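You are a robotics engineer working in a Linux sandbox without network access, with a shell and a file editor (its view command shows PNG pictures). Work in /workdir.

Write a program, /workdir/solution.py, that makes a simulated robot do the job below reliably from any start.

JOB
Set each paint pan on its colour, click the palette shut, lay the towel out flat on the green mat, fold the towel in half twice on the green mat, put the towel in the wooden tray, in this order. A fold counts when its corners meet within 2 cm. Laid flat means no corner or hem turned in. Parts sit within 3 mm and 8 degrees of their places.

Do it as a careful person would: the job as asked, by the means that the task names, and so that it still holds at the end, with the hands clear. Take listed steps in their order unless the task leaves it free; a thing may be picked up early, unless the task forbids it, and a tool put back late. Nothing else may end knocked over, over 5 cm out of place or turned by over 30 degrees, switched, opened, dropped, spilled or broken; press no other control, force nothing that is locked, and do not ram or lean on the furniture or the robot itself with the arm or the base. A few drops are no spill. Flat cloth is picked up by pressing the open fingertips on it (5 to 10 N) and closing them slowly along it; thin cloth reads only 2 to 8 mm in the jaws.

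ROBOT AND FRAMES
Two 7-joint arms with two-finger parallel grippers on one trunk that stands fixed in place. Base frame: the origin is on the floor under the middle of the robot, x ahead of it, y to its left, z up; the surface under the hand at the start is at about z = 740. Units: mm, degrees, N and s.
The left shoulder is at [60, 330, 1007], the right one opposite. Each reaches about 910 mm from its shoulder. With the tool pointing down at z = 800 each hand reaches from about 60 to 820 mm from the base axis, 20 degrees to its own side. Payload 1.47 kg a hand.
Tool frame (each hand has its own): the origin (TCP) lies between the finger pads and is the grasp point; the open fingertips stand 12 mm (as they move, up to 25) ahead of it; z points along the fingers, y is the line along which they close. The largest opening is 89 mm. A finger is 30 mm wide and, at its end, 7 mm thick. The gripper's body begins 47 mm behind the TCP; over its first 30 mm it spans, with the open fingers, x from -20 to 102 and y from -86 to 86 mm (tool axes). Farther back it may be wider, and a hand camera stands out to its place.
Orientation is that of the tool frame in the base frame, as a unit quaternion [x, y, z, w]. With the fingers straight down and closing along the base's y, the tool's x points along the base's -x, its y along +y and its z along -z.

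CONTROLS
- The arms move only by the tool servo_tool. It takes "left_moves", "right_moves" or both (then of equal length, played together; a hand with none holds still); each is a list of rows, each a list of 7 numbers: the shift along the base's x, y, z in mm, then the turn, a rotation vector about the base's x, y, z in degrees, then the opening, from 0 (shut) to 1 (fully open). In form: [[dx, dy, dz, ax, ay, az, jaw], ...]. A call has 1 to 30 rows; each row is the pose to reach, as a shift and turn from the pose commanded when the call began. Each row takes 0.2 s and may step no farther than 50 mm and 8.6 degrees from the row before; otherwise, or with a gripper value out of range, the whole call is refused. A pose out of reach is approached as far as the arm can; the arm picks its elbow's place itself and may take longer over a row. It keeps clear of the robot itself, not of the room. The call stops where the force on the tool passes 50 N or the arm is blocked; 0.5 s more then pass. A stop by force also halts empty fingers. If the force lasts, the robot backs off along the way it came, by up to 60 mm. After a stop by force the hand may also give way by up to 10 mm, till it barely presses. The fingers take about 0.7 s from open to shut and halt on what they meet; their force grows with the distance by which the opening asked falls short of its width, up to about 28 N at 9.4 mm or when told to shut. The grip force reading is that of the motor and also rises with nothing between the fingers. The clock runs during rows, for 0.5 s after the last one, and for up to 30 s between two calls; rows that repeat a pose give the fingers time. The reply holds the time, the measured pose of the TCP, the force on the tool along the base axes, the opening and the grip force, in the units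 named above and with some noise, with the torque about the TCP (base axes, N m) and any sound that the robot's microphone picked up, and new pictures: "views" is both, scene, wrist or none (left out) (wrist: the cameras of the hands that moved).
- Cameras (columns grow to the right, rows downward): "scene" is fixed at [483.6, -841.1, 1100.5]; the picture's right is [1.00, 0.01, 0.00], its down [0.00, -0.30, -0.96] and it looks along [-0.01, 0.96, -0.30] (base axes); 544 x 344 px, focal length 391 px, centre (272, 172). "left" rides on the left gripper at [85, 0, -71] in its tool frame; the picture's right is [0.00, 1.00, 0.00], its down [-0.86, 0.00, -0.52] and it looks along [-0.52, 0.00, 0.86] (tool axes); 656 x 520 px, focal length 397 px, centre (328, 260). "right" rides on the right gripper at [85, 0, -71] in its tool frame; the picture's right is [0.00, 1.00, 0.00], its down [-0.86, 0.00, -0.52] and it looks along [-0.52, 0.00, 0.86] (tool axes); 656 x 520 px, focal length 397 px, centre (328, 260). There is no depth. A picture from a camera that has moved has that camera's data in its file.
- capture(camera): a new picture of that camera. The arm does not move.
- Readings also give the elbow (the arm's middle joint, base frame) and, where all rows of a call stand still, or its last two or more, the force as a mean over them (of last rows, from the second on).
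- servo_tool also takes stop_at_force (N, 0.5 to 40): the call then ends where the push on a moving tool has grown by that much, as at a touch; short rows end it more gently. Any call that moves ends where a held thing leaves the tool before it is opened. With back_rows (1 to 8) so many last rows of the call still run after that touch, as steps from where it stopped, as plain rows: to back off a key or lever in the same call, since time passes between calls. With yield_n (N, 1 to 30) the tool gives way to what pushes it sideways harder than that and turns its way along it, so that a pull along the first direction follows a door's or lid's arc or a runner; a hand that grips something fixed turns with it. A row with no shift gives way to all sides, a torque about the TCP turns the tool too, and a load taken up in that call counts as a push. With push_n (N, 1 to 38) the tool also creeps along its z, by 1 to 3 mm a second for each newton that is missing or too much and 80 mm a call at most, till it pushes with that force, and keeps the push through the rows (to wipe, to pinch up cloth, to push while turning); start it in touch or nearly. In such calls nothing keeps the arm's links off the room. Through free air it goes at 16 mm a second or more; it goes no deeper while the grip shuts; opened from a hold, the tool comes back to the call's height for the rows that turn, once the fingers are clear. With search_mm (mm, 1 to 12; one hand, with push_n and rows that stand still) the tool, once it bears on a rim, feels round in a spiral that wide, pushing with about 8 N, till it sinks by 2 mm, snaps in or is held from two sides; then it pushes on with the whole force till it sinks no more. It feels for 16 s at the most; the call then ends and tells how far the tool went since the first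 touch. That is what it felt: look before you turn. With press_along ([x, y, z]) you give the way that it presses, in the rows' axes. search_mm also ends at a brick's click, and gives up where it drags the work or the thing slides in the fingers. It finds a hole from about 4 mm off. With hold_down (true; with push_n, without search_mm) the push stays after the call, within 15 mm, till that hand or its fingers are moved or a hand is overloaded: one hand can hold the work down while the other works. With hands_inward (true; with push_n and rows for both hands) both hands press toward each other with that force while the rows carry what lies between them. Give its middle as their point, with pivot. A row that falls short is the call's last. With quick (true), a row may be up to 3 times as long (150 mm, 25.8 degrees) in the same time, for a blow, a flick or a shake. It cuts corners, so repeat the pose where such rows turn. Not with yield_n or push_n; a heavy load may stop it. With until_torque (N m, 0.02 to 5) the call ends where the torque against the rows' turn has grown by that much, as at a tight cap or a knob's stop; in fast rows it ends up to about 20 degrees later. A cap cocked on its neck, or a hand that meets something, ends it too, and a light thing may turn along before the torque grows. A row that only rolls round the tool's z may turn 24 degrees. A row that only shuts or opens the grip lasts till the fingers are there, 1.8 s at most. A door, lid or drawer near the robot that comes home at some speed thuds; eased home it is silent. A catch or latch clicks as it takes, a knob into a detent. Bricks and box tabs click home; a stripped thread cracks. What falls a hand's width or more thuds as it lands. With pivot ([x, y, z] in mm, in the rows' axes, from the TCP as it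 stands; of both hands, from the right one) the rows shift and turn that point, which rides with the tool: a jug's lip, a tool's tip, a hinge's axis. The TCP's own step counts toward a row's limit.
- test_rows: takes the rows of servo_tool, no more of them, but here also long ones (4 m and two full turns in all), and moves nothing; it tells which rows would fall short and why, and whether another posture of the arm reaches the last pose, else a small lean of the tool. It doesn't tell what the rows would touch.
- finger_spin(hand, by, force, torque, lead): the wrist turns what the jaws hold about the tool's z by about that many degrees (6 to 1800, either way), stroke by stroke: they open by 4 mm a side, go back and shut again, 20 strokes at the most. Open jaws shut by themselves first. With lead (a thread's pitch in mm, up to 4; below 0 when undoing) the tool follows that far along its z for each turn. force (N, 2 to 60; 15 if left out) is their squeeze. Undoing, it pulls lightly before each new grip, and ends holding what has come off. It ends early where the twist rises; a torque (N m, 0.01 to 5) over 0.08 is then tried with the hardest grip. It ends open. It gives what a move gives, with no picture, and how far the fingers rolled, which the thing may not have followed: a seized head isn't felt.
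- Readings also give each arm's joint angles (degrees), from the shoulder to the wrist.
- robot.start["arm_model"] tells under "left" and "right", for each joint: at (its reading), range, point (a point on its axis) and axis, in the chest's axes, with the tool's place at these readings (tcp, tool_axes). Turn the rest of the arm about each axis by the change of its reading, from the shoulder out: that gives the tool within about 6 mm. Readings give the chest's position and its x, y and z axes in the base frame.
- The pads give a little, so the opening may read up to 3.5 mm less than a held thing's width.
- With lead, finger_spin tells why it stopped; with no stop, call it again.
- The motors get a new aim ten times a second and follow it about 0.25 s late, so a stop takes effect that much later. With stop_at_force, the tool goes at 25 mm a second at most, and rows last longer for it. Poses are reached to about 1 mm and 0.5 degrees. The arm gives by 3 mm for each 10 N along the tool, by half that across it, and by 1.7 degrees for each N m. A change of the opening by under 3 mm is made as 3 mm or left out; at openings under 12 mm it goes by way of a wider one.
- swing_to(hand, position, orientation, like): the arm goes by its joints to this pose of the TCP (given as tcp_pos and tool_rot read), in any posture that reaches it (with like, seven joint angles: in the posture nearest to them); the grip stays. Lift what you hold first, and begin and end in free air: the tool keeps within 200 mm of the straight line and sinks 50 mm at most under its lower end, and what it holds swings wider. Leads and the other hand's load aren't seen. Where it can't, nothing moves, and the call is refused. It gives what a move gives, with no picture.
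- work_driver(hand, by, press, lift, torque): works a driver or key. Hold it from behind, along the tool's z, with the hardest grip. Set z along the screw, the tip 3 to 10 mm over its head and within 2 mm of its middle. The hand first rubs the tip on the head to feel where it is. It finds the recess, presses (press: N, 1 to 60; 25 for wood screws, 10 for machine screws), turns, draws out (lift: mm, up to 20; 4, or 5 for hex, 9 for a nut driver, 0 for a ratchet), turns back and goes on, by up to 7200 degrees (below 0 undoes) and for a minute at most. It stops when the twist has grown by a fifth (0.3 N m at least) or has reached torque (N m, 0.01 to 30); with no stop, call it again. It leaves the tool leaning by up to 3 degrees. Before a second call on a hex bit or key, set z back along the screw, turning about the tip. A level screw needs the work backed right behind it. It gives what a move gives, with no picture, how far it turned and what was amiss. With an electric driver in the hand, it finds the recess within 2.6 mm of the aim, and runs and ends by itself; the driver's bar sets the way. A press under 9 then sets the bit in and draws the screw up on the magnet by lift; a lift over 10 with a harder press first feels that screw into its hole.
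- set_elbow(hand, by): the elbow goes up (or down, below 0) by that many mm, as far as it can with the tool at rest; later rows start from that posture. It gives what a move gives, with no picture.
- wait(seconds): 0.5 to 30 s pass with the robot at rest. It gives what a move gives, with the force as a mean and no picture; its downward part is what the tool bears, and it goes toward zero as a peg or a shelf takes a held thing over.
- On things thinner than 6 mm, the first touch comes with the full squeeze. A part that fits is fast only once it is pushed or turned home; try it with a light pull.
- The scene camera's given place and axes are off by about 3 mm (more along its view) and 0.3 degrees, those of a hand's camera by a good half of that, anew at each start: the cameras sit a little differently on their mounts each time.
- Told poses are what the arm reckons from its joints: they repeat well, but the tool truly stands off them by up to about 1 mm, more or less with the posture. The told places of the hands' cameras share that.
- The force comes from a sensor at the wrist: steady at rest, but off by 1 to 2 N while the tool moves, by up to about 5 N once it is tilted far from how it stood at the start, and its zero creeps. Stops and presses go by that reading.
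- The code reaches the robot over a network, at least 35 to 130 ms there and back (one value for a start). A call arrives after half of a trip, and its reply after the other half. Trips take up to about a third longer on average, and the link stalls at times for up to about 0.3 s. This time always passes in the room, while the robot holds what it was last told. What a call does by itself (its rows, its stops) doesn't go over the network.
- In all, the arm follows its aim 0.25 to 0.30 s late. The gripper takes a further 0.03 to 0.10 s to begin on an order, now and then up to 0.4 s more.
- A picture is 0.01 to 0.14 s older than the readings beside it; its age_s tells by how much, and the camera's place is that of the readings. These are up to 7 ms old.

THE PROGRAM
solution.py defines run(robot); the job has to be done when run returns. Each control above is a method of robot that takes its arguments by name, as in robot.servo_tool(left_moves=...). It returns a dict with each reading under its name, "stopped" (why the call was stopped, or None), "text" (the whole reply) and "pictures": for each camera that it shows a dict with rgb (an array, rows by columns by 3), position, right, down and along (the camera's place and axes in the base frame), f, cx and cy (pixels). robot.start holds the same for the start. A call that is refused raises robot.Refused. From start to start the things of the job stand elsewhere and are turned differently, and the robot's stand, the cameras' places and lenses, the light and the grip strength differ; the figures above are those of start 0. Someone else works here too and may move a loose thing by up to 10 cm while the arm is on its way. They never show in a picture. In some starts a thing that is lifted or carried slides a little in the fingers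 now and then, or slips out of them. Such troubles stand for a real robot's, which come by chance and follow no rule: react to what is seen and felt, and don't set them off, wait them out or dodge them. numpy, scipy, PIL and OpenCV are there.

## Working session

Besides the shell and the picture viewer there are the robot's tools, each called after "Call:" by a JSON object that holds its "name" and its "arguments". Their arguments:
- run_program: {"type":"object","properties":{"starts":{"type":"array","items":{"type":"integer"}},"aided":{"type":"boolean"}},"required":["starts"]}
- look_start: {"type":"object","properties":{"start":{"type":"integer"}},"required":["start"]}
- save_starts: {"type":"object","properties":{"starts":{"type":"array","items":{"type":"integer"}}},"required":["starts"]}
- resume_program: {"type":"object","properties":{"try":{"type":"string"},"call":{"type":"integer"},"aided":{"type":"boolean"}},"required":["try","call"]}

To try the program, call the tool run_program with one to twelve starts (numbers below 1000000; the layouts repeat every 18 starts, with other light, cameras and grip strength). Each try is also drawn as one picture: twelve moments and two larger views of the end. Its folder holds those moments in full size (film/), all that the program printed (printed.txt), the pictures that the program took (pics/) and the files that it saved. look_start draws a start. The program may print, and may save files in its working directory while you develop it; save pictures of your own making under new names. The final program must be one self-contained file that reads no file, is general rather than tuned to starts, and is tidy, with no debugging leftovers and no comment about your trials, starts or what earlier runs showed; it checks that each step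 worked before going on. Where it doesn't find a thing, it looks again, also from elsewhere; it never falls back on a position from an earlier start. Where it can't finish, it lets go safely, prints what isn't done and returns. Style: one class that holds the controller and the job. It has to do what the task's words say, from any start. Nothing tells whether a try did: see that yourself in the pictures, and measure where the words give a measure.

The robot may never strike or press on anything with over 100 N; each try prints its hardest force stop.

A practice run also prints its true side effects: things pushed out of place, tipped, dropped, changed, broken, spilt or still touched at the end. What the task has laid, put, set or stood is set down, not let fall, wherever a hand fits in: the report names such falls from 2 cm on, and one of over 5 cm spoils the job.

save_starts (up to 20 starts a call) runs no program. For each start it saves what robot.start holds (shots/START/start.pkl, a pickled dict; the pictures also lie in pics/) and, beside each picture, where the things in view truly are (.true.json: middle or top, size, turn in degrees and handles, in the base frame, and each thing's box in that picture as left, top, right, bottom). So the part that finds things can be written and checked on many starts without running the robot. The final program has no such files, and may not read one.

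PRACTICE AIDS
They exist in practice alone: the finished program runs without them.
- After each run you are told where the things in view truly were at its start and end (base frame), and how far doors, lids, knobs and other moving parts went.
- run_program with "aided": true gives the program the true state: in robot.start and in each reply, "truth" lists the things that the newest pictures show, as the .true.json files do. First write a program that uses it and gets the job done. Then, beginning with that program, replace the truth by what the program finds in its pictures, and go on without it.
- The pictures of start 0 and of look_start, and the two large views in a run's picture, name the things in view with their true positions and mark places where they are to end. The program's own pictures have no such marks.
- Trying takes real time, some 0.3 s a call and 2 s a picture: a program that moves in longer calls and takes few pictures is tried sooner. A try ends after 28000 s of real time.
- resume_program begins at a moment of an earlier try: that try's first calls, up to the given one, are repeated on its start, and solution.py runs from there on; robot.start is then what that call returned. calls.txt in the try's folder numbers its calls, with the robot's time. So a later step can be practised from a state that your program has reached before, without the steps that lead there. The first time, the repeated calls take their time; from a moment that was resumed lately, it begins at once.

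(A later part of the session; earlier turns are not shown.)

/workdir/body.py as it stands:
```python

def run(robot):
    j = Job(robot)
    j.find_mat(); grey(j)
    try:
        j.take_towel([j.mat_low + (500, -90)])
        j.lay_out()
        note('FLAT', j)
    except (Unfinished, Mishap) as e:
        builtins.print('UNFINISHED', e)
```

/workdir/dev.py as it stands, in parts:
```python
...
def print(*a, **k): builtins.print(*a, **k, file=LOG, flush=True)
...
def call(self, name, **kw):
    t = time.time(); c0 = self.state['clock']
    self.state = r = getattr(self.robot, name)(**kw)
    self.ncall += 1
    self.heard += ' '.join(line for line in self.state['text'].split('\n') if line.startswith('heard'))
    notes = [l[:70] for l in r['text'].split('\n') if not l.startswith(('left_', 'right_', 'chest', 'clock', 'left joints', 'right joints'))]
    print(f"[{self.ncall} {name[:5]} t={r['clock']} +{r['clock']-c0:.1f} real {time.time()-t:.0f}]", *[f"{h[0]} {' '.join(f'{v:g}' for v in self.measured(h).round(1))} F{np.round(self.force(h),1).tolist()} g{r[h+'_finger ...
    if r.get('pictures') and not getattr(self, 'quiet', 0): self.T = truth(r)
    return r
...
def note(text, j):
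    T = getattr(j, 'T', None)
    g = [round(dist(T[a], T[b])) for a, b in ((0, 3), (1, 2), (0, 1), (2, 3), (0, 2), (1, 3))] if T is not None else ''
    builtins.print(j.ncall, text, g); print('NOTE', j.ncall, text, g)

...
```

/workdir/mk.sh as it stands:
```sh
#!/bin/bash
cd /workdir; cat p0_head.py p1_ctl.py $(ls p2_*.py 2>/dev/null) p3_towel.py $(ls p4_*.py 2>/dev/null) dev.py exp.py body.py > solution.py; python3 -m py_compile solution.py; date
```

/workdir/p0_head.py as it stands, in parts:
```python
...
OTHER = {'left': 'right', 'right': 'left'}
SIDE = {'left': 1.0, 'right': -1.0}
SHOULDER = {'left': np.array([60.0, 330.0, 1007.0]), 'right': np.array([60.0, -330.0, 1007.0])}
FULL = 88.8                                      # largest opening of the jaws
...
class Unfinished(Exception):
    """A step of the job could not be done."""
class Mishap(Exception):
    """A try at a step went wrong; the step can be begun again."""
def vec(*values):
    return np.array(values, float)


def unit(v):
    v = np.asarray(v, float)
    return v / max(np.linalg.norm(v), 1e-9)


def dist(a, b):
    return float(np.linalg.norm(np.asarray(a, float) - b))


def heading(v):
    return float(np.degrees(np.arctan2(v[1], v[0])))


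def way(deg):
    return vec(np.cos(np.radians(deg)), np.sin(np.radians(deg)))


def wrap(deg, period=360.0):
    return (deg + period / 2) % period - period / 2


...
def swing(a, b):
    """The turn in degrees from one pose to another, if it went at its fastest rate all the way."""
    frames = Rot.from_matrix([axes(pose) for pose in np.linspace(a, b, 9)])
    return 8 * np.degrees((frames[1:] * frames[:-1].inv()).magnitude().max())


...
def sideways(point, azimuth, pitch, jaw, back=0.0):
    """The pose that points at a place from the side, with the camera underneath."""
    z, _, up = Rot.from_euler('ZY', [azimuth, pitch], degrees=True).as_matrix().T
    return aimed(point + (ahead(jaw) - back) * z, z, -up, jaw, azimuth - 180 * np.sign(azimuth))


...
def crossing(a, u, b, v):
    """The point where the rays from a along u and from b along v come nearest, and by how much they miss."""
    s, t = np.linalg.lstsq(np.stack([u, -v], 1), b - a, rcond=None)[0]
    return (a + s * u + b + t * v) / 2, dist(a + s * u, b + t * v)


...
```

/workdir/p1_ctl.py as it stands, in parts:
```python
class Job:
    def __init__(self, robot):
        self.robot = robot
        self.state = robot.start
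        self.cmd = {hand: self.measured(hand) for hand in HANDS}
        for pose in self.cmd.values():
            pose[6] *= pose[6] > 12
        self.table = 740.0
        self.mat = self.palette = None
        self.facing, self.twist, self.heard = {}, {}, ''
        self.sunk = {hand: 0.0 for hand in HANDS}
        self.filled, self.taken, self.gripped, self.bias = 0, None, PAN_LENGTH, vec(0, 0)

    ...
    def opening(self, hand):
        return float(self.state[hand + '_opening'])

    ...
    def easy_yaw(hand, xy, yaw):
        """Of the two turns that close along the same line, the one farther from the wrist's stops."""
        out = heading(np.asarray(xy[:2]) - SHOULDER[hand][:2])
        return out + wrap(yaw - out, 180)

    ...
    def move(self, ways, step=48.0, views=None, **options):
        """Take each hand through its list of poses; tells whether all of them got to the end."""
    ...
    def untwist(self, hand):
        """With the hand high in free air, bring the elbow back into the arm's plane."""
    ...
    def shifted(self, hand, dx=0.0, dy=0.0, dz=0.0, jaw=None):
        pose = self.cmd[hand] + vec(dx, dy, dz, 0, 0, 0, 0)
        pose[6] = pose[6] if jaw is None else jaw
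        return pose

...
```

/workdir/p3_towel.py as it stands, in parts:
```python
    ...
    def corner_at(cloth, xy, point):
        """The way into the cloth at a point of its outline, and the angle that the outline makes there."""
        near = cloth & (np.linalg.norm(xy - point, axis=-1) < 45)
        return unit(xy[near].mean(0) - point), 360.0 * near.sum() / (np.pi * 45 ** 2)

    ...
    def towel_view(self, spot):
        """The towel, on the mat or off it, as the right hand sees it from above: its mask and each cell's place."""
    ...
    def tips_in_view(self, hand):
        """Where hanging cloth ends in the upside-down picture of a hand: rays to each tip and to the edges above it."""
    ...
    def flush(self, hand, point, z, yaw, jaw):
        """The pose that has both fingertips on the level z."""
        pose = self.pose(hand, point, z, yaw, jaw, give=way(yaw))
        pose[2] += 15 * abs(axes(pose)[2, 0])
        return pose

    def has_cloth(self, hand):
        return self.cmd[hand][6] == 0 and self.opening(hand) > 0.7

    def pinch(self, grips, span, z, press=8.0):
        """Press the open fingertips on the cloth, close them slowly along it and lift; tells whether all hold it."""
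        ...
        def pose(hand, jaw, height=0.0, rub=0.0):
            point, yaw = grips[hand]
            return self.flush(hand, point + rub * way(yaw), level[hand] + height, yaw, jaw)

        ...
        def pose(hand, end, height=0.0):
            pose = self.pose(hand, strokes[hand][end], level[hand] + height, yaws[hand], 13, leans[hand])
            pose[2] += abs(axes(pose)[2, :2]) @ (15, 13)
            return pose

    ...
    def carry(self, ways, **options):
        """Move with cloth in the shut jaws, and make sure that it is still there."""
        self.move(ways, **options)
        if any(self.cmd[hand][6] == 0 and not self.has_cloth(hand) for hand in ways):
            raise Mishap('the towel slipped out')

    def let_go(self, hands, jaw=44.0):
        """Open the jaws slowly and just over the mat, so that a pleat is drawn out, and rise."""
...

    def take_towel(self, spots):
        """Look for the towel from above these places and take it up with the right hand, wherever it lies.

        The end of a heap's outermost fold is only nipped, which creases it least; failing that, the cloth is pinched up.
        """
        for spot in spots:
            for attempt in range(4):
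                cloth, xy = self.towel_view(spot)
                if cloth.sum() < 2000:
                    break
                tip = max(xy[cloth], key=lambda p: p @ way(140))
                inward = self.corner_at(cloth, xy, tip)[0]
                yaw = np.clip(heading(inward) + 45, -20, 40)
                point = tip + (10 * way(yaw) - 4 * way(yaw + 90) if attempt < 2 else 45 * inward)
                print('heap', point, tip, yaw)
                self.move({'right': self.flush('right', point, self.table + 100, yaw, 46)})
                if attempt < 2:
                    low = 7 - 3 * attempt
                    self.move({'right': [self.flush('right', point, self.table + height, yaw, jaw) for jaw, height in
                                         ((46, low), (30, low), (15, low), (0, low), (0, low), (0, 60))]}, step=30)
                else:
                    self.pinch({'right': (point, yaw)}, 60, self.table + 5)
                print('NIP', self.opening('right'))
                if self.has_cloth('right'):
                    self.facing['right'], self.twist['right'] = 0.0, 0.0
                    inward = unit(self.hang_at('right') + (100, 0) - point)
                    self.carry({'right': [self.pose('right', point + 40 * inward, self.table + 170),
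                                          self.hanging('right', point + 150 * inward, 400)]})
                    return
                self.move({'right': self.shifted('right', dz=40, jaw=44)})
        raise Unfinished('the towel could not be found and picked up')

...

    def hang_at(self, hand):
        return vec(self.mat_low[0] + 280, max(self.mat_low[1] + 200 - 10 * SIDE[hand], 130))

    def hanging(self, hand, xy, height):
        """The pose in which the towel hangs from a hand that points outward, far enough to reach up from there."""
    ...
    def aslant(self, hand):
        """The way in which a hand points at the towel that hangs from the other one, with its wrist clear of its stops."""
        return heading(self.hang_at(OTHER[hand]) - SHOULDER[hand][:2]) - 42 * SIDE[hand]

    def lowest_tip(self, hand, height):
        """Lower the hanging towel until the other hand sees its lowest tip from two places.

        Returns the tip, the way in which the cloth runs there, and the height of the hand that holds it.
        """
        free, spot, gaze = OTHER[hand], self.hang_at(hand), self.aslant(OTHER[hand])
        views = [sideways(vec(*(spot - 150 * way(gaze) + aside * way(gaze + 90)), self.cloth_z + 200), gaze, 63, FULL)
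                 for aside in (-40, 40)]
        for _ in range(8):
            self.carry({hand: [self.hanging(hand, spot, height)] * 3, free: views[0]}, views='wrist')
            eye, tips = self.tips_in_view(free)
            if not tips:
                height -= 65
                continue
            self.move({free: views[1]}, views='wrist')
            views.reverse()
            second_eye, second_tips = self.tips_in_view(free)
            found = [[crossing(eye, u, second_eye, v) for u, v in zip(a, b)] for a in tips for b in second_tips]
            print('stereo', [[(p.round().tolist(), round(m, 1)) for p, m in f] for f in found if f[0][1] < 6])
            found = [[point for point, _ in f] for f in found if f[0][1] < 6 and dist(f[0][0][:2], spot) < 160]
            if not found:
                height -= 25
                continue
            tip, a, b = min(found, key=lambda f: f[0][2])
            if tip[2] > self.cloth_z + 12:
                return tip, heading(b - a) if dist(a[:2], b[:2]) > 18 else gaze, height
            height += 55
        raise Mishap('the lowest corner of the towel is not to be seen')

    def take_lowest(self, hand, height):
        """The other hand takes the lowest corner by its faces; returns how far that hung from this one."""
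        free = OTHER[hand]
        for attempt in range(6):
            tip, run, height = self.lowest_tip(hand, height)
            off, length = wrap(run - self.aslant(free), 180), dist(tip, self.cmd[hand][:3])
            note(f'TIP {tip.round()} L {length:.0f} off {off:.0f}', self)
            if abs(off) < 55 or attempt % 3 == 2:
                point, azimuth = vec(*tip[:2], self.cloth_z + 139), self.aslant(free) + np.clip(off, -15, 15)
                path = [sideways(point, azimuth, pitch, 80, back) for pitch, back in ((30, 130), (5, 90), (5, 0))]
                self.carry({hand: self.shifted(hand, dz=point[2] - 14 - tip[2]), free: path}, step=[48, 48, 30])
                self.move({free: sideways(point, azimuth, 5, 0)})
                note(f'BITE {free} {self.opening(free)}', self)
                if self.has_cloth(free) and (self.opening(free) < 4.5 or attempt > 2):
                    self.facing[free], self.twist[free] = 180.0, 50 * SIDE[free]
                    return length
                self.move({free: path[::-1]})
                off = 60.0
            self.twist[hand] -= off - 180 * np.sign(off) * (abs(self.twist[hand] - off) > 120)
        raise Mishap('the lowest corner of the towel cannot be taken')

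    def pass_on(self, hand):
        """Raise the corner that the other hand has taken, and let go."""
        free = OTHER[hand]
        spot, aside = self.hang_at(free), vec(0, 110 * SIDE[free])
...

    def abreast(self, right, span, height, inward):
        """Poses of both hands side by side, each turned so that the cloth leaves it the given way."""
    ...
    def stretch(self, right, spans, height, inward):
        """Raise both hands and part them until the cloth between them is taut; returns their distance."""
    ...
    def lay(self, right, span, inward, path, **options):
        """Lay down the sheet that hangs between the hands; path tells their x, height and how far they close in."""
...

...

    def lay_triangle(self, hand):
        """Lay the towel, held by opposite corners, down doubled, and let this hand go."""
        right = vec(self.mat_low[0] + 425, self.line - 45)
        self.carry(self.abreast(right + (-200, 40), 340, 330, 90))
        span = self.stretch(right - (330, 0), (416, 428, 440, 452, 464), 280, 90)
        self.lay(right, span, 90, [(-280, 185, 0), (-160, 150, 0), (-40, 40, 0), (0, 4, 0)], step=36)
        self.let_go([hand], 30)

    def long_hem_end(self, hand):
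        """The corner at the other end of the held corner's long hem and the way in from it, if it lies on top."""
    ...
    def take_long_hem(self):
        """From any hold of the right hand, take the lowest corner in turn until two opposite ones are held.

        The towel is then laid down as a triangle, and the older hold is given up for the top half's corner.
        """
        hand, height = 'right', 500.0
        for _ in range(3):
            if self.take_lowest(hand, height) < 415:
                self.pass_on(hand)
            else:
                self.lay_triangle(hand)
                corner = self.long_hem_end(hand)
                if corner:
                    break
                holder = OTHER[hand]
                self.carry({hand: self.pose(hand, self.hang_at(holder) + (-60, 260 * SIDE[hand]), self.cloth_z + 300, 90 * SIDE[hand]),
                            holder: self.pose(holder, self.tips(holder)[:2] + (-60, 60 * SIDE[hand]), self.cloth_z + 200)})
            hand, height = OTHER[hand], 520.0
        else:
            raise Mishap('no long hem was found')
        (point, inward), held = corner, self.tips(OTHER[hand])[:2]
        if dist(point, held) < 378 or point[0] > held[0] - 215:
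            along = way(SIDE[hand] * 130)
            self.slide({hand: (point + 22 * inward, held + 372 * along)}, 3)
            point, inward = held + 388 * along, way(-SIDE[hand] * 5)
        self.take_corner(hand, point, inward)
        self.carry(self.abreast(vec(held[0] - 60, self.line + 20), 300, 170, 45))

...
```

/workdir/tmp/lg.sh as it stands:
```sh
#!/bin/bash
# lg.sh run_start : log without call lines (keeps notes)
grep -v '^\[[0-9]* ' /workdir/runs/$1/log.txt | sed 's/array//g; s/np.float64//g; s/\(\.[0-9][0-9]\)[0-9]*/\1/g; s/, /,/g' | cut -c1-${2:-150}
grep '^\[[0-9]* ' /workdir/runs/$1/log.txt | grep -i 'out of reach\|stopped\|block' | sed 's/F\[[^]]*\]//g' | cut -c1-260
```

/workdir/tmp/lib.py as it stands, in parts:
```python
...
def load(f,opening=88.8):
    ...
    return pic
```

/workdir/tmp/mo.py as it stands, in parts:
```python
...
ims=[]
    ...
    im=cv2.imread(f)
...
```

Call:
{"name": "run_program", "arguments": {"starts": [0,8,17,14], "aided": true}}

```text
start 0: the program ran to its end; ended at 115 s after 45 calls; force stops 0; side effects: paint towel is still touched; picture: runs/062_start0/film.png
truly, at the start (base frame, mm): pocket palette middle [465.0, -110.0, 745.0], turned -90.0 degrees; paint pan middle [521.0, -86.0, 747.0], turned -2.0 degrees; paint pan middle [461.0, -230.0, 747.0], turned 122.0 degrees; paint pan middle [640.0, -126.0, 747.0], turned -105.0 degrees; paint pan middle [531.0, -196.0, 747.0], turned -78.0 degrees; paint pan middle [614.0, -45.0, 747.0], turned 100.0 degrees; paint pan middle [585.0, -139.0, 747.0], turned -96.0 degrees; paint pan middle [679.0, -187.0, 747.0], turned -143.0 degrees; palette lid middle [585.0, -259.0, 750.0], turned -178.0 degrees; towel middle [754.0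, -119.0, 758.0], its own corners [[761.0, -69.0, 754.0], [821.0, -216.0, 741.0], [757.0, -147.0, 772.0], [662.0, -9.0, 741.0]], 26% lying open; green mat top [490.0, 305.0, 742.0], turned 90.0 degrees; cloth tray top [318.0, -150.0, 745.0], turned -90.0 degrees; wooden tray middle [318.0, -150.0, 752.0], turned -90.0 degrees
truly, at the end (base frame, mm): pocket palette middle [465.0, -110.0, 745.0], turned -90.0 degrees; paint pan middle [521.0, -86.0, 747.0], turned -2.0 degrees; paint pan middle [461.0, -230.0, 747.0], turned 122.0 degrees; paint pan middle [640.0, -126.0, 747.0], turned -105.0 degrees; paint pan middle [531.0, -196.0, 747.0], turned -78.0 degrees; paint pan middle [614.0, -45.0, 747.0], turned 100.0 degrees; paint pan middle [585.0, -139.0, 747.0], turned -96.0 degrees; paint pan middle [679.0, -187.0, 747.0], turned -143.0 degrees; palette lid middle [585.0, -259.0, 750.0], turned -178.0 degrees; towel middle [474.0, 223.0, 1108.0], its own corners [[532.0, 198.0, 969.0], [478.0, 190.0, 1334.0], [526.0, 212.0, 1113.0], [450.0, 257.0, 881.0]], 12% lying open; green mat top [490.0, 305.0, 742.0], turned 90.0 degrees; cloth tray top [318.0, -150.0, 745.0], turned -90.0 degrees; wooden tray middle [318.0, -150.0, 752.0], turned -90.0 degrees
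11 TIP [431. 228. 830.] L 430 off -38 [219, 147, 223, 323, 107, 406]
13 BITE left 1.6 [219, 147, 223, 323, 107, 406]
21 TRI held [617. 488.] [([600.0, 527.0], -38, 86, 43), ([590.0, 55.0], 64, 88, 434), ([436.0, 210.0], 8, 100, 332)] [195, 209, 310, 254, 102, 426]
26 TIP [438. 186. 824.] L 430 off 73 [147, 226, 388, 259, 168, 466]
28 TIP [435. 235. 798.] L 458 off 62 [141, 239, 389, 250, 171, 474]
30 TIP [438. 307. 777.] L 489 off -66 [152, 228, 370, 254, 154, 457]
32 BITE right 0.0 [152, 228, 370, 254, 154, 457]
35 TIP [440. 212. 804.] L 450 off 40 [142, 241, 391, 249, 156, 471]
37 BITE right 0.0 [142, 241, 391, 249, 156, 471]
40 TIP [445. 214. 811.] L 443 off 61 [143, 241, 388, 250, 156, 476]
42 TIP [436. 294. 781.] L 483 off 90 [149, 228, 373, 256, 151, 459]
44 BITE right 0.0 [149, 228, 373, 256, 151, 459]
UNFINISHED the lowest corner of the towel cannot be taken

start 8: the program ran to its end; ended at 158 s after 66 calls; force stops 0; side effects: paint towel is still touched; picture: runs/062_start8/film.png
truly, at the start (base frame, mm): pocket palette middle [465.0, -260.0, 745.0], turned -90.0 degrees; paint pan middle [522.0, -208.0, 747.0], turned -89.0 degrees; paint pan middle [529.0, -255.0, 747.0], turned 24.0 degrees; paint pan middle [636.0, -307.0, 747.0], turned -73.0 degrees; paint pan middle [706.0, -352.0, 747.0], turned 116.0 degrees; paint pan middle [577.0, -216.0, 747.0], turned 101.0 degrees; paint pan middle [600.0, -167.0, 747.0], turned -162.0 degrees; paint pan middle [585.0, -324.0, 747.0], turned -102.0 degrees; palette lid middle [568.0, -400.0, 750.0], turned 0.0 degrees; towel middle [759.0, -222.0, 757.0], its own corners [[765.0, -195.0, 741.0], [840.0, -308.0, 742.0], [755.0, -219.0, 781.0], [662.0, -131.0, 743.0]],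 26% lying open; green mat top [490.0, 155.0, 742.0], turned 90.0 degrees; cloth tray top [318.0, -300.0, 745.0], turned -90.0 degrees; wooden tray middle [318.0, -300.0, 752.0], turned -90.0 degrees
truly, at the end (base frame, mm): pocket palette middle [465.0, -260.0, 745.0], turned -90.0 degrees; paint pan middle [522.0, -208.0, 747.0], turned -89.0 degrees; paint pan middle [529.0, -255.0, 747.0], turned 24.0 degrees; paint pan middle [636.0, -307.0, 747.0], turned -73.0 degrees; paint pan middle [706.0, -352.0, 747.0], turned 116.0 degrees; paint pan middle [577.0, -216.0, 747.0], turned 101.0 degrees; paint pan middle [600.0, -167.0, 747.0], turned -162.0 degrees; paint pan middle [585.0, -324.0, 747.0], turned -102.0 degrees; palette lid middle [568.0, -400.0, 750.0], turned 0.0 degrees; towel middle [558.0, 247.0, 799.0], its own corners [[430.0, 226.0, 746.0], [557.0, 393.0, 962.0], [429.0, 340.0, 743.0], [642.0, 28.0, 754.0]], 37% lying open; green mat top [490.0, 155.0, 742.0], turned 90.0 degrees; cloth tray top [318.0, -300.0, 745.0], turned -90.0 degrees; folded t-shirt middle [509.0, 612.0, 771.0], turned -89.0 degrees; folded t-shirt middle [518.0, 617.0, 750.0], turned -91.0 degrees; wooden tray middle [318.0, -300.0, 752.0], turned -90.0 degrees; craft basket middle [765.0, 645.0, 775.0], turned -90.0 degrees
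24 TIP [525. 117. 806.] L 365 off -15 [206, 175, 150, 185, 140, 329]
26 BITE left 1.3 [206, 175, 150, 185, 140, 329]
32 TIP [506. 145. 801.] L 453 off 13 [142, 291, 350, 220, 80, 459]
34 BITE right 1.9 [142, 291, 350, 220, 80, 459]
42 TRI held [617. -25.] [([624.0, 421.0], -108, 74, 446), ([654.0, -54.0], 164, 81, 47), ([397.0, 128.0], 10, 97, 268), ([433.0, 214.0], -21, 132, 301)] [282, 271, 358, 285, 89, 452]
45 TIP [387.  64. 792.] L 497 off 15 [282, 186, 212, 341, 91, 469]
47 BITE left 0.0 [282, 186, 212, 341, 91, 469]
52 TIP [405. 184. 806.] L 455 off -66 [254, 168, 204, 318, 110, 441]
54 TIP [398. 141. 790.] L 469 off -46 [286, 176, 207, 342, 105, 469]
56 BITE left 1.9 [286, 176, 207, 342, 105, 469]
65 TRI held [617. 439.] [([647.0, -27.0], 117, 63, 467), ([423.0, 166.0], 3, 97, 335), ([639.0, 439.0], -129, 92, 22), ([415.0, 277.0], -7, 98, 259)] [290, 272, 350, 377, 111, 479]
UNFINISHED no long hem was found

start 17: the program ran to its end; ended at 85 s after 42 calls; force stops 0; side effects: paint towel is still touched; picture: runs/062_start17/film.png
truly, at the start (base frame, mm): pocket palette middle [465.0, -10.0, 745.0], turned -90.0 degrees; paint pan middle [554.0, 90.0, 747.0], turned 70.0 degrees; paint pan middle [619.0, 84.0, 747.0], turned -86.0 degrees; paint pan middle [592.0, -210.0, 747.0], turned -66.0 degrees; paint pan middle [634.0, -33.0, 747.0], turned 32.0 degrees; paint pan middle [531.0, 22.0, 747.0], turned 47.0 degrees; paint pan middle [610.0, 27.0, 747.0], turned -96.0 degrees; paint pan middle [581.0, -72.0, 747.0], turned -79.0 degrees; palette lid middle [562.0, -146.0, 750.0], turned 2.0 degrees; towel middle [758.0, 4.0, 759.0], its own corners [[744.0, 9.0, 741.0], [821.0, -92.0, 742.0], [775.0, -38.0, 787.0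], [681.0, 112.0, 743.0]], 26% lying open; green mat top [490.0, 405.0, 742.0], turned 90.0 degrees; cloth tray top [318.0, -50.0, 745.0], turned -90.0 degrees; wooden tray middle [318.0, -50.0, 752.0], turned -90.0 degrees
truly, at the end (base frame, mm): pocket palette middle [465.0, -10.0, 745.0], turned -90.0 degrees; paint pan middle [554.0, 90.0, 747.0], turned 70.0 degrees; paint pan middle [619.0, 84.0, 747.0], turned -85.0 degrees; paint pan middle [592.0, -210.0, 747.0], turned -66.0 degrees; paint pan middle [634.0, -33.0, 747.0], turned 32.0 degrees; paint pan middle [531.0, 22.0, 747.0], turned 47.0 degrees; paint pan middle [610.0, 27.0, 747.0], turned -96.0 degrees; paint pan middle [581.0, -72.0, 747.0], turned -79.0 degrees; palette lid middle [562.0, -146.0, 750.0], turned 2.0 degrees; towel middle [455.0, 313.0, 963.0], its own corners [[504.0, 379.0, 860.0], [489.0, 343.0, 1194.0], [522.0, 314.0, 910.0], [452.0, 258.0, 746.0]], 14% lying open; green mat top [490.0, 405.0, 742.0], turned 90.0 degrees; cloth tray top [318.0, -50.0, 745.0], turned -90.0 degrees; wooden tray middle [318.0, -50.0, 752.0], turned -90.0 degrees
22 TIP [541. 384. 788.] L 411 off -13 [199, 161, 163, 269, 113, 359]
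24 BITE left 2.0 [199, 161, 163, 269, 113, 359]
UNFINISHED the lowest corner of the towel is not to be seen

start 14: the program ran to its end; ended at 152 s after 58 calls; force stops 0; side effects: paint towel is still touched; picture: runs/062_start14/film.png
truly, at the start (base frame, mm): pocket palette middle [518.0, -255.0, 745.0], turned -90.0 degrees; paint pan middle [538.0, -437.0, 747.0], turned -94.0 degrees; paint pan middle [679.0, -160.0, 747.0], turned -93.0 degrees; paint pan middle [651.0, -273.0, 747.0], turned 43.0 degrees; paint pan middle [595.0, -305.0, 747.0], turned -64.0 degrees; paint pan middle [597.0, -245.0, 747.0], turned -77.0 degrees; paint pan middle [629.0, -179.0, 747.0], turned -51.0 degrees; paint pan middle [639.0, -361.0, 747.0], turned 148.0 degrees; palette lid middle [676.0, -438.0, 750.0], turned -176.0 degrees; towel middle [804.0, -269.0, 758.0], its own corners [[811.0, -219.0, 754.0], [871.0, -366.0, 741.0], [807.0, -297.0, 772.0], [712.0, -159.0, 741.0]], 26% lying open; green mat top [540.0, 155.0, 742.0], turned 90.0 degrees; cloth tray top [368.0, -300.0, 745.0], turned -90.0 degrees; wooden tray middle [368.0, -300.0, 752.0], turned -90.0 degrees
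truly, at the end (base frame, mm): pocket palette middle [518.0, -255.0, 745.0], turned -90.0 degrees; paint pan middle [538.0, -437.0, 747.0], turned -94.0 degrees; paint pan middle [679.0, -160.0, 747.0], turned -93.0 degrees; paint pan middle [595.0, -305.0, 747.0], turned -64.0 degrees; paint pan middle [597.0, -245.0, 747.0], turned -77.0 degrees; paint pan middle [629.0, -179.0, 747.0], turned -51.0 degrees; paint pan middle [639.0, -361.0, 747.0], turned 148.0 degrees; palette lid middle [676.0, -438.0, 750.0], turned -176.0 degrees; towel middle [514.0, 224.0, 954.0], its own corners [[526.0, 194.0, 761.0], [531.0, 286.0, 1085.0], [437.0, 199.0, 1038.0], [535.0, 249.0, 743.0]], 12% lying open; green mat top [540.0, 155.0, 742.0], turned 90.0 degrees; cloth tray top [368.0, -300.0, 745.0], turned -90.0 degrees; wooden tray middle [368.0, -300.0, 752.0], turned -90.0 degrees
11 TIP [479. 189. 845.] L 419 off -59 [223, 150, 223, 326, 105, 411]
15 TIP [487. 135. 834.] L 400 off -65 [200, 115, 234, 327, 140, 403]
17 TIP [558. 145. 796.] L 438 off -66 [240, 90, 184, 329, 98, 419]
19 BITE left 2.0 [240, 90, 184, 329, 98, 419]
26 TRI held [667. 413.] [([709.0, 440.0], -168, 49, 50), ([725.0, -6.0], 131, 78, 423), ([474.0, 234.0], -1, 93, 263), ([472.0, 104.0], 11, 95, 366)] [265, 272, 376, 326, 129, 407]
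31 TIP [476.  57. 803.] L 458 off 72 [186, 284, 354, 221, 99, 471]
33 TIP [479.  81. 793.] L 465 off 71 [182, 295, 369, 210, 100, 475]
35 TIP [545.  70. 819.] L 438 off 75 [184, 280, 361, 208, 111, 450]
37 BITE right 2.9 [184, 280, 361, 208, 111, 450]
47 TRI held [667. -25.] [([716.0, 422.0], -120, 55, 450), ([705.0, -52.0], 165, 79, 47), ([476.0, 251.0], -7, 93, 336), ([474.0, 112.0], 6, 94, 237)] [261, 284, 383, 369, 140, 479]
54 TIP [465. 189. 829.] L 407 off -43 [279, 138, 255, 365, 159, 479]
56 BITE left 2.0 [279, 138, 255, 365, 159, 479]
UNFINISHED no long hem was found
```

```bash
cd /workdir; for s in 0 8 17 14; do echo == $s; tmp/lg.sh 062_start$s 200 | grep -v 'TOWEL\|NOTE\|stereo\|stretch\|grey' | cut -c1-210 | head -n 12; done; python3 tmp/mo.py tmp/m.png 4 0.52 runs/062_start0/t*[0-9].png runs/062_start17/t*[0-9].png
```

```text
== 0
heap [663.88  -5.78] [ 6.54e+02 -5.68e-14] -10.71
NIP 2.4
== 8
heap [ 675.30 -107.01] [ 666.52 -100.78] -13.58
NIP 0.0
heap [ 674.32 -110.07] [ 665.12 -104.48] -9.51
NIP 0.0
heap [ 691.76 -135.04] [669.86 -95.74] -15.87
PINCH 60 [('right',4.5)]
NIP 4.5
[46 servo t=113.8 +1.7 real 6] l 357.3 191.1 945.7 122.8 28.7 -41.3 83.2  g0 q[-33,-64,36,75] r 472 130 1337.4 -1.8 33.4 37.6 1.9  g23 q[51,0,-2,49] left hand out of reach, approached as far as the arm can: row
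[48 servo t=118.7 +2.5 real 7] l 352.6 108.7 885.4 127.3 51.5 -67.8 79.7  g0 q[16,-8,-2,6] left hand out of reach, approached as far as the arm can: row 3 (row 3
== 17
heap [685.45 132.05] [676.42 137.92] -11.20
NIP 0.0
heap [686.87 132.63] [677.92 138.62] -11.98
NIP 0.0
heap [705.08 105.53] [685.  145.8] -18.49
PINCH 60 [('right',2.4)]
NIP 2.4
[27 servo t=70.0 +2.6 real 14] l 472 355.7 1213.8 53.6 49.6 3.1 2  g28 q[-21,-46,12,34] r 499.3 112.3 1018.3 -8.6 19.7 40.9 73.7  g0 q[78,41,-71,175] right hand out of reach, approached as far as the arm can: r
[28 servo t=71.2 +1.2 real 5] r 499.2 112.1 1017.8 -9.2 19.8 41 88.9  g0 q[80,45,-75,175] right hand out of reach, approached as far as the arm can: row 1 (row 
[29 servo t=72.1 +0.9 real 5] l 472.3 350.9 1218.4 53 49.7 2.6 2  g28 q[-21,-46,12,35] r 499.3 111.9 1018.1 -9.2 19.8 41 88.9  g0 q[80,45,-75,175] right hand out of reach, approached as far as the arm can: row 
[30 servo t=73.1 +1.0 real 5] r 499.3 111.9 1018 -9.2 19.8 41 88.9  g0 q[80,45,-75,175] right hand out of reach, approached as far as the arm can: row 1 (row 
[31 servo t=74.1 +1.0 real 6] l 472 345.2 1219.2 52.2 49.7 1.8 2  g28 q[-20,-46,12,34] r 499.2 111.8 1018 -9.2 19.8 41 88.9  g0 q[80,45,-75,175] right hand out of reach, approached as far as the arm can: row 1 
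== 14
heap [ 711.03 -158.65] [ 701.82 -153.08] -9.37
NIP 2.9
```

View /workdir/tmp/m.png

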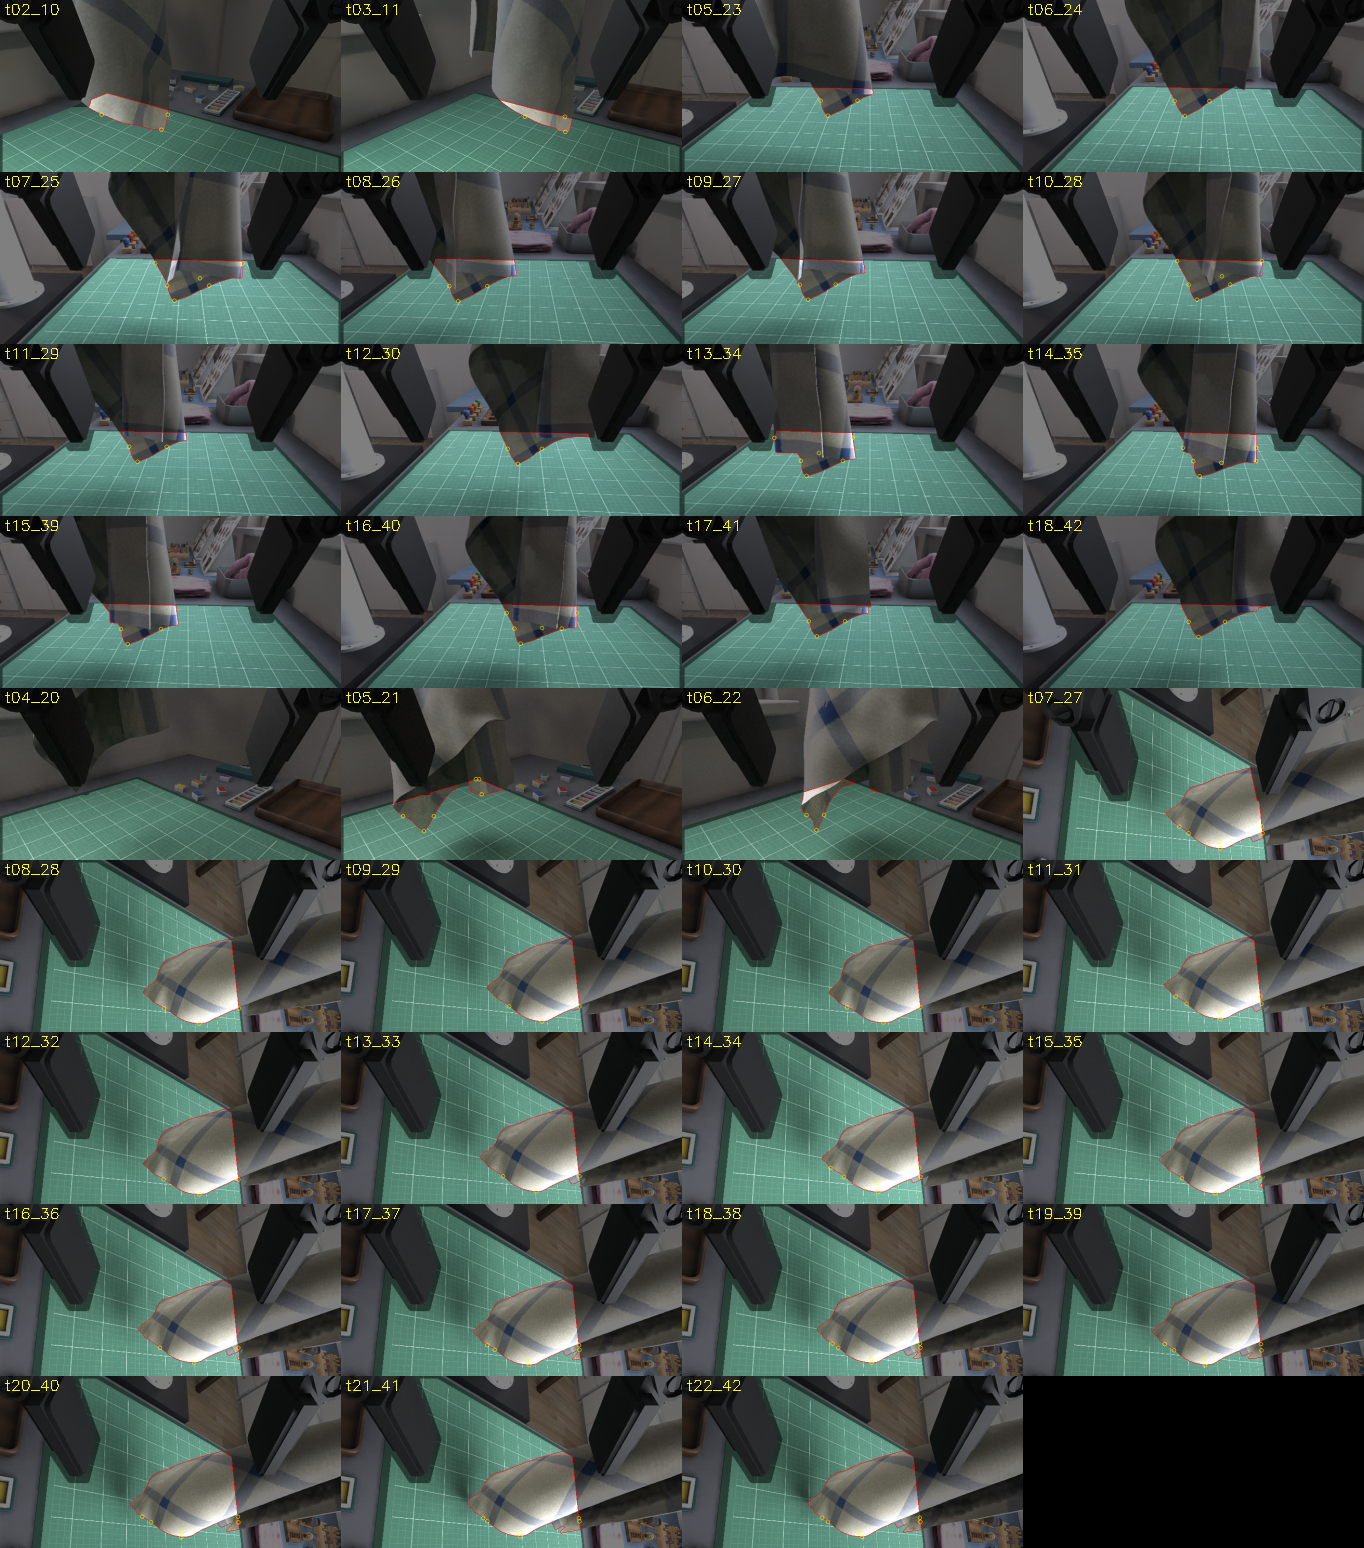

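```bash
cd /workdir && sed -n '/^\[23 /,/^\[38 /p' runs/062_start0/log.txt | sed 's/F\[[^]]*\]//g; s/servo//; s/real [0-9]*//; s/\] 0\.[0-9]* .*//; s/\.0//g' | grep -v NOTE | cut -c1-200;  sed -n '/^\[23 /,/^\[27 /p' runs/062_start17/log.txt | sed 's/F\[[^]]*\]//g; s/servo//; s/real [0-9]*//' | grep '^\[' | cut -c1-420; python3 - <<'E'
import sys; sys.path.insert(0,'tmp')
import json,glob,numpy as np
for k in range(18):
    for f in sorted(glob.glob(f'shots/{k}/pics/*scene.true.json')):
        t=json.load(open(f)); t=t if isinstance(t,list) else t.get('things',t)
        for x in t:
            if x['name']=='towel':
                T=np.array(x['own_corners']); print(k,(T[:,:2]-T[3,:2]).astype(int)[:3].tolist(),end='; ')
E
```

```text
[23  t=64.6 +3.1 ] l 472.8 197.4 1278 32.3 47.8 -15.3 1.6  g28 q[8,-38,5,44] r 522.7 51.7 942 -86.2 -2 26.9 88.8  g0 q[63,21,-35,91]
    TOWEL [[419, 123, 904], [487, 203, 1279], [465, 139, 1051], [470, 233, 818]
[24  t=65.9 +1.3 ] r 442 46 941.9 -86.1 -1.9 26.9 88.8  g0 q[71,6,-34,98]
    TOWEL [[483, 122, 901], [487, 203, 1278], [506, 166, 1055], [414, 227, 819]
stereo [[([343, 862, 504], 2.6), ([468, 1371, 379], 3.5), ([249, 1130, 473], 3.2)]]
[25  t=67.3 +1.4 ] l 472.2 197.9 1252.6 32.3 47.8 -15.3 1.6  g28 q[8,-39,5,43] r 442.7 45.8 941.9 -86.2 -2 26.9 88.8  g0 q[71,6,-34,98]
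    TOWEL [[432, 119, 877], [486, 203, 1253], [493, 160, 1028], [434, 233, 793]
[26  t=68.4 +1.1 ] r 522.4 51.9 941.7 -86 -2.2 26.9 88.8  g0 q[64,21,-37,91]
    TOWEL [[463, 116, 876], [486, 203, 1253], [504, 168, 1030], [418, 229, 793]
stereo [[([438, 186, 824], 0.5), ([482, 178, 853], 0.5), ([428, 190, 845], 0.5)]]
[27  t=71.3 +2.9 ] l 472.2 197.6 1253 -40.1 47.7 -15.2 1.6  g28 q[27,-39,-6,-15] r 522.3 51.4 941.5 -86.2 -2 26.9 88.8  g0 q[64,21,-37,91]
    TOWEL [[457, 137, 871], [483, 190, 1255], [512, 203, 1018], [430, 246, 788]
[28  t=73.3 +2 ] r 443.5 45.7 942.6 -86.2 -2 26.9 88.8  g0 q[73,6,-36,98]
    TOWEL [[455, 135, 871], [484, 190, 1255], [514, 199, 1018], [432, 246, 787]
stereo [[([435, 235, 798], 0.1), ([486, 219, 835], 0.1), ([421, 248, 820], 0.1)]]
[29  t=76 +2.7 ] l 473.1 197.4 1252.5 -102.5 47.5 -15.5 1.6  g28 q[42,-41,-16,-67] r 523 51.1 941.9 -86.2 -2 26.9 88.8  g0 q[65,21,-38,91]
    TOWEL [[507, 152, 883], [477, 186, 1248], [533, 205, 1029], [447, 262, 798]
[30  t=77.2 +1.2 ] r 443 45.2 942.1 -86.2 -1.8 27 88.8  g0 q[74,6,-38,98]
    TOWEL [[529, 167, 882], [477, 186, 1248], [535, 211, 1029], [438, 255, 798]
stereo [[([438, 307, 777], 4), ([491, 387, 778], 4.4), ([414, 346, 793], 4.2)]]
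[31  t=81.1 +3.9 ] l 472.4 197.7 1341.9 -102.5 47.5 -15.5 1.6  g28 q[44,-35,-15,-71] r 437.8 307.2 881.2 -100.7 16 83.4 79.6  g0 q[71,43,-21,30]
[32  t=82.6 +1.5 ] r 438.1 307 881.3 -100.7 16 83.4 0  g22 q[71,43,-21,30]
[33  t=85.2 +2.6 ] r 417.4 196 945.8 -100.9 11.4 58.7 80  g0 q[75,16,-24,57]
[34  t=89.3 +4.1 ] l 472.8 197.1 1252.9 17.5 47.7 -15.2 1.6  g28 q[14,-39,2,33] r 522.6 50.8 942.1 -86 -1.7 27 88.8  g0 q[66,22,-39,90]
    TOWEL [[483, 145, 867], [485, 198, 1253], [508, 181, 1016], [430, 233, 787]
[35  t=90.5 +1.2 ] r 441.6 45.1 942.6 -86 -1.6 27.1 88.8  g0 q[76,6,-39,97]
    TOWEL [[467, 125, 868], [484, 199, 1252], [504, 164, 1014], [437, 236, 785]
stereo [[([440, 212, 804], 0.3), ([505, 150, 864], 0.4), ([429, 228, 822], 0.3)]]
[36  t=93.8 +3.3 ] l 472.6 197.6 1315.1 17.5 47.7 -15.2 1.6  g28 q[14,-35,2,33] r 440 211.7 881 -71.2 -27.6 80.6 79.6  g0 q[50,44,-17,39]
[37  t=95.3 +1.5 ] r 440 211.6 881.2 -71.2 -27.5 80.5 0  g23 q[50,44,-17,39]
[38  t=98.2 +2.9 ] r 477.1 104.6 945.7 -71 -19.4 56.9 80  g0 q[55,26,-31,56]
[23  t=60.1 +3.1 ] l 541.4 383.9 881.3 123.5 46.7 -71 78.8  g0 q[-10,30,-27,26] r 470.8 315.6 1266.7 57.6 35.6 55.5 2.4  g28 q[30,26,36,20]
[24  t=61.6 +1.5 ] l 541.5 383.6 881.2 123.7 46.8 -71 2  g28 q[-10,30,-27,26]
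[25  t=65.3 +3.7 ] l 472 408.3 1157.4 60.5 48.9 9.4 2  g28 q[-25,-45,12,34] r 471 184.8 1022.6 51.4 39.7 52.4 2.4  g28 q[86,22,-47,42]
[26  t=67.4 +2.1 ] r 470.2 75.7 1081.8 51.5 39.6 52.6 59.6  g0 q[84,-3,-51,34]
[27  t=70.0 +2.6 ] l 472 355.7 1213.8 53.6 49.6 3.1 2  g28 q[-21,-46,12,34] r 499.3 112.3 1018.3 -8.6 19.7 40.9 73.7  g0 q[78,41,-71,175] right hand out of reach, approached as far as the arm can: row 9 (row 
0 [[99, -60], [159, -207], [95, -138]]; 1 [[95, -83], [162, -197], [97, -139]]; 2 [[50, -93], [112, -221], [62, -139]]; 3 [[99, -60], [159, -208], [95, -139]]; 4 [[76, -99], [124, -234], [105, -149]]; 5 [[87, -77], [172, -193], [85, -41]]; 6 [[77, -105], [152, -208], [111, -139]]; 7 [[90, -60], [161, -192], [75, -70]]; 8 [[103, -64], [178, -177], [93, -88]]; 9 [[76, -75], [138, -211], [61, -137]]; 10 [[93, -68], [156, -205], [103, -129]]; 11 [[75, -71], [130, -221], [78, -147]]; 12 [[99, -60], [159, -207], [95, -138]]; 13 [[67, -114], [134, -224], [99, -166]]; 14 [[99, -60], [159, -207], [95, -138]]; 15 [[86, -117], [147, -225], [93, -100]]; 16 [[95, -63], [137, -209], [52, -199]]; 17 [[63, -103], [140, -204], [94, -150]]; 
```

```bash
cd /workdir && cat > tmp/ed.py <<'E'
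import re
class Ed:
    def __init__(self,f): self.f=f; self.s=open(f).read()
    def sub(self,a,b):
        assert self.s.count(a)==1,(self.s.count(a),a)
        self.s=self.s.replace(a,b); self.save()
    def repl(self,name,new):
        m=re.search(r'(    @staticmethod\n)?    def '+name+r'\(.*?(?=\n    def |\n    @static|\n    # ---|\Z)',self.s,re.S)
        self.s=self.s[:m.start()]+(new.strip('\n')+'\n' if new.strip() else '')+self.s[m.end()+(0 if new.strip() else 1):]; self.save()
    def save(self): open(self.f,'w').write(self.s)
E
python3 - <<'E'
import sys; sys.path.insert(0,'tmp')
from ed import *
e=Ed('p3_towel.py')
e.repl('take_towel','''
    def take_towel(self, spots):
        """Look for the towel from above these places and take it up with the right hand, wherever it lies.

        The end of its outermost fold is tried first, since the towel hangs best from near a corner.
        """
        for spot in spots:
            for along, inside, turn, span in ((12, 5, 0, 46), (35, 22, 90, 40), (50, 40, 0, 54), (70, 50, 90, 60)):
                cloth, xy = self.towel_view(spot)
                if cloth.sum() < 2000:
                    break
                tip = max(xy[cloth], key=lambda p: p @ way(140))
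                yaw = heading(self.corner_at(cloth, xy, tip)[0]) + 45
                point = tip + along * way(yaw) - inside * way(yaw + 90)
                yaw = self.easy_yaw('right', point, yaw + turn)
                print('heap', point, tip, yaw)
                self.move({'right': self.flush('right', point, self.table + 100, yaw, span)})
                if self.pinch({'right': (point, yaw)}, span, self.table + 4, 7):
                    self.facing['right'] = 0.0
                    spot = self.hang_at('right')
                    return self.hang_up('right', point + 50 * unit(spot + (100, 0) - point))
                self.move({'right': self.shifted('right', dz=40, jaw=44)})
        raise Unfinished('the towel could not be found and picked up')
''')
e.repl('hang_at','''
    def hang_at(self, hand):
        return vec(self.mat_low[0] + 295, max(self.mat_low[1] + 200 - 10 * SIDE[hand], 130))
''')
e.repl('hanging','''
    def hanging(self, hand, height, twist=0.0):
        """The pose in which the towel hangs over the mat from a hand that points outward, turned by twist."""
        spot = self.hang_at(hand)
        out = heading(spot - SHOULDER[hand][:2]) + twist
        lean = self.pose(hand, spot + 19 * way(out), self.cloth_z + 600, out, lean=45 * way(out), give=way(out))[4:6]
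        return self.pose(hand, spot + 19 * way(out), self.cloth_z + height, out, lean=lean)

    def hang_up(self, hand, by):
        """Draw the towel up by way of a place; its tail is left on the mat, so that it doesn't swing."""
        free = OTHER[hand]
        aside = self.hang_at(hand) + (-30, 290 * SIDE[free])
        clear = self.pose(free, aside, self.cloth_z + 260, 90 * SIDE[free], FULL)
        self.carry({hand: self.pose(hand, by, self.cloth_z + 190), free: clear})
        self.untwist(free)
        self.carry({hand: [self.hanging(hand, 370)] * 4})
''')
e.repl('lowest_tip','''
    def lowest_tip(self, hand, height, twist):
        """Lower the hanging towel until the other hand sees its lowest tip, at rest, from two places.

        Returns the tip, the way in which the cloth runs there, and the height of the hand that holds it.
        """
        free, spot, gaze = OTHER[hand], self.hang_at(hand), self.aslant(OTHER[hand])
        views = [sideways(vec(*(spot - 160 * way(gaze + turn)), self.cloth_z + 200), gaze + turn / 2, 63, FULL)
                 for turn in (-20, 20)]
        self.carry({hand: [self.hanging(hand, height, twist)] * 6, free: views[0]}, step=20)
        before = last = None
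        for count in range(20):
            self.carry({hand: [self.hanging(hand, height, twist)] * 3, free: views[count % 2]}, views='wrist')
            eye, tips = self.tips_in_view(free)
            found = [[crossing(eye, u, before[0], v) for u, v in zip(a, b)] for a in tips for b in before[1]] if before else []
            print('stereo', [[(p.round().tolist(), round(m, 1)) for p, m in f] for f in found if f[0][1] < 6])
            found = [[point for point, _ in f] for f in found if f[0][1] < 6 and dist(f[0][0][:2], spot) < 160]
            tip, a, b = min(found, key=lambda f: f[0][2]) if found else (None,) * 3
            if not tips or before and not found and last is None and count % 3 == 2:
                height, before, last = height - (25 if tips else 55), None, None
            elif found and tip[2] < self.cloth_z + 15:
                height, before, last = height + 50, None, None
            elif found and last is not None and dist(tip, last) < 5 + count / 2:
                return (tip + last) / 2, heading(b - a) if dist(a[:2], b[:2]) > 18 else gaze, height
            else:
                before, last = (eye, tips), tip
        raise Mishap('the lowest corner of the towel is not to be seen')
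''')
e.repl('take_lowest','''
    def take_lowest(self, hand, height):
        """The other hand takes the lowest corner by its faces; returns how far that hung from this one."""
        free, twist = OTHER[hand], 0.0
        for attempt in range(6):
            tip, run, height = self.lowest_tip(hand, height, twist)
            off, length = wrap(run - self.aslant(free), 180), dist(tip, self.cmd[hand][:3])
            true = min(self.T, key=lambda p: p[2])
            note(f'TIP {tip.round()} err {(tip - true).round()} L {length:.0f} off {off:.0f} tw {twist:.0f}', self)
            if abs(off) < 50 or attempt % 2:
                point, azimuth = vec(*tip[:2], self.cloth_z + 139), self.aslant(free) + np.clip(off, -15, 15)
                path = [sideways(point, azimuth, pitch, 80, back) for pitch, back in ((30, 130), (5, 90), (5, -5))]
                self.carry({hand: self.shifted(hand, dz=point[2] - 14 - tip[2]), free: path}, step=[48, 48, 30])
                self.move({free: self.shifted(free, jaw=0)})
                note(f'BITE {free} {self.opening(free)}', self)
                if self.has_cloth(free) and (self.opening(free) < 4.5 or attempt > 2):
                    self.facing[free] = 180.0
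                    return length
                self.move({free: path[::-1]})
                twist = -40.0 if twist > 0 else 40.0
            else:
                twist = np.clip(wrap(twist - off, 180), -50, 50)
        raise Mishap('the lowest corner of the towel cannot be taken')
''')
e.repl('pass_on','')
e.repl('lay_triangle','''
    def lay_triangle(self, hand, length):
        """Lay the towel, held by opposite corners, down doubled, and let this hand go."""
        right = vec(self.mat_low[0] + 425, self.line - 45)
        self.carry(self.abreast(right + (-200, 40), length - 110, 330, 90))
        span = self.stretch(right - (330, 0), np.arange(min(length, 450) - 10, length + 25, 12), 280, 90)
        self.lay(right, span, 90, [(-280, 185, 0), (-160, 150, 0), (-40, 40, 0), (0, 4, 0)], step=36)
        self.let_go([hand], 30)
''')
e.sub('''        hand, height = 'right', 500.0
        for _ in range(3):
            if self.take_lowest(hand, height) < 415:
                self.pass_on(hand)
            else:
                self.lay_triangle(hand)
                corner = self.long_hem_end(hand)
                if corner:
                    break
                holder = OTHER[hand]
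                self.carry({hand: self.pose(hand, self.hang_at(holder) + (-60, 260 * SIDE[hand]), self.cloth_z + 300, 90 * SIDE[hand]),
                            holder: self.pose(holder, self.tips(holder)[:2] + (-60, 60 * SIDE[hand]), self.cloth_z + 200)})
            hand, height = OTHER[hand], 520.0
''','''        hand, height = 'right', 470.0
        for _ in range(3):
            length = self.take_lowest(hand, height)
            self.lay_triangle(hand, length)
            corner = length > 415 and self.long_hem_end(hand)
            if corner:
                break
            if _ == 2: raise Mishap('x')
            self.hang_up(OTHER[hand], self.tips(OTHER[hand])[:2] + (-60, 60 * SIDE[hand]))
            hand, height = OTHER[hand], 505.0
''')
e=Ed('p1_ctl.py'); e.sub("self.facing, self.twist, self.heard = {}, {}, ''","self.facing, self.heard = {}, ''")
e=Ed('dev.py'); e.sub("for i in (0,1,2,6)","for i in (0,1,2,3,4,5,6)")
E
./mk.sh
```

```text
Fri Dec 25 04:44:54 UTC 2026
```

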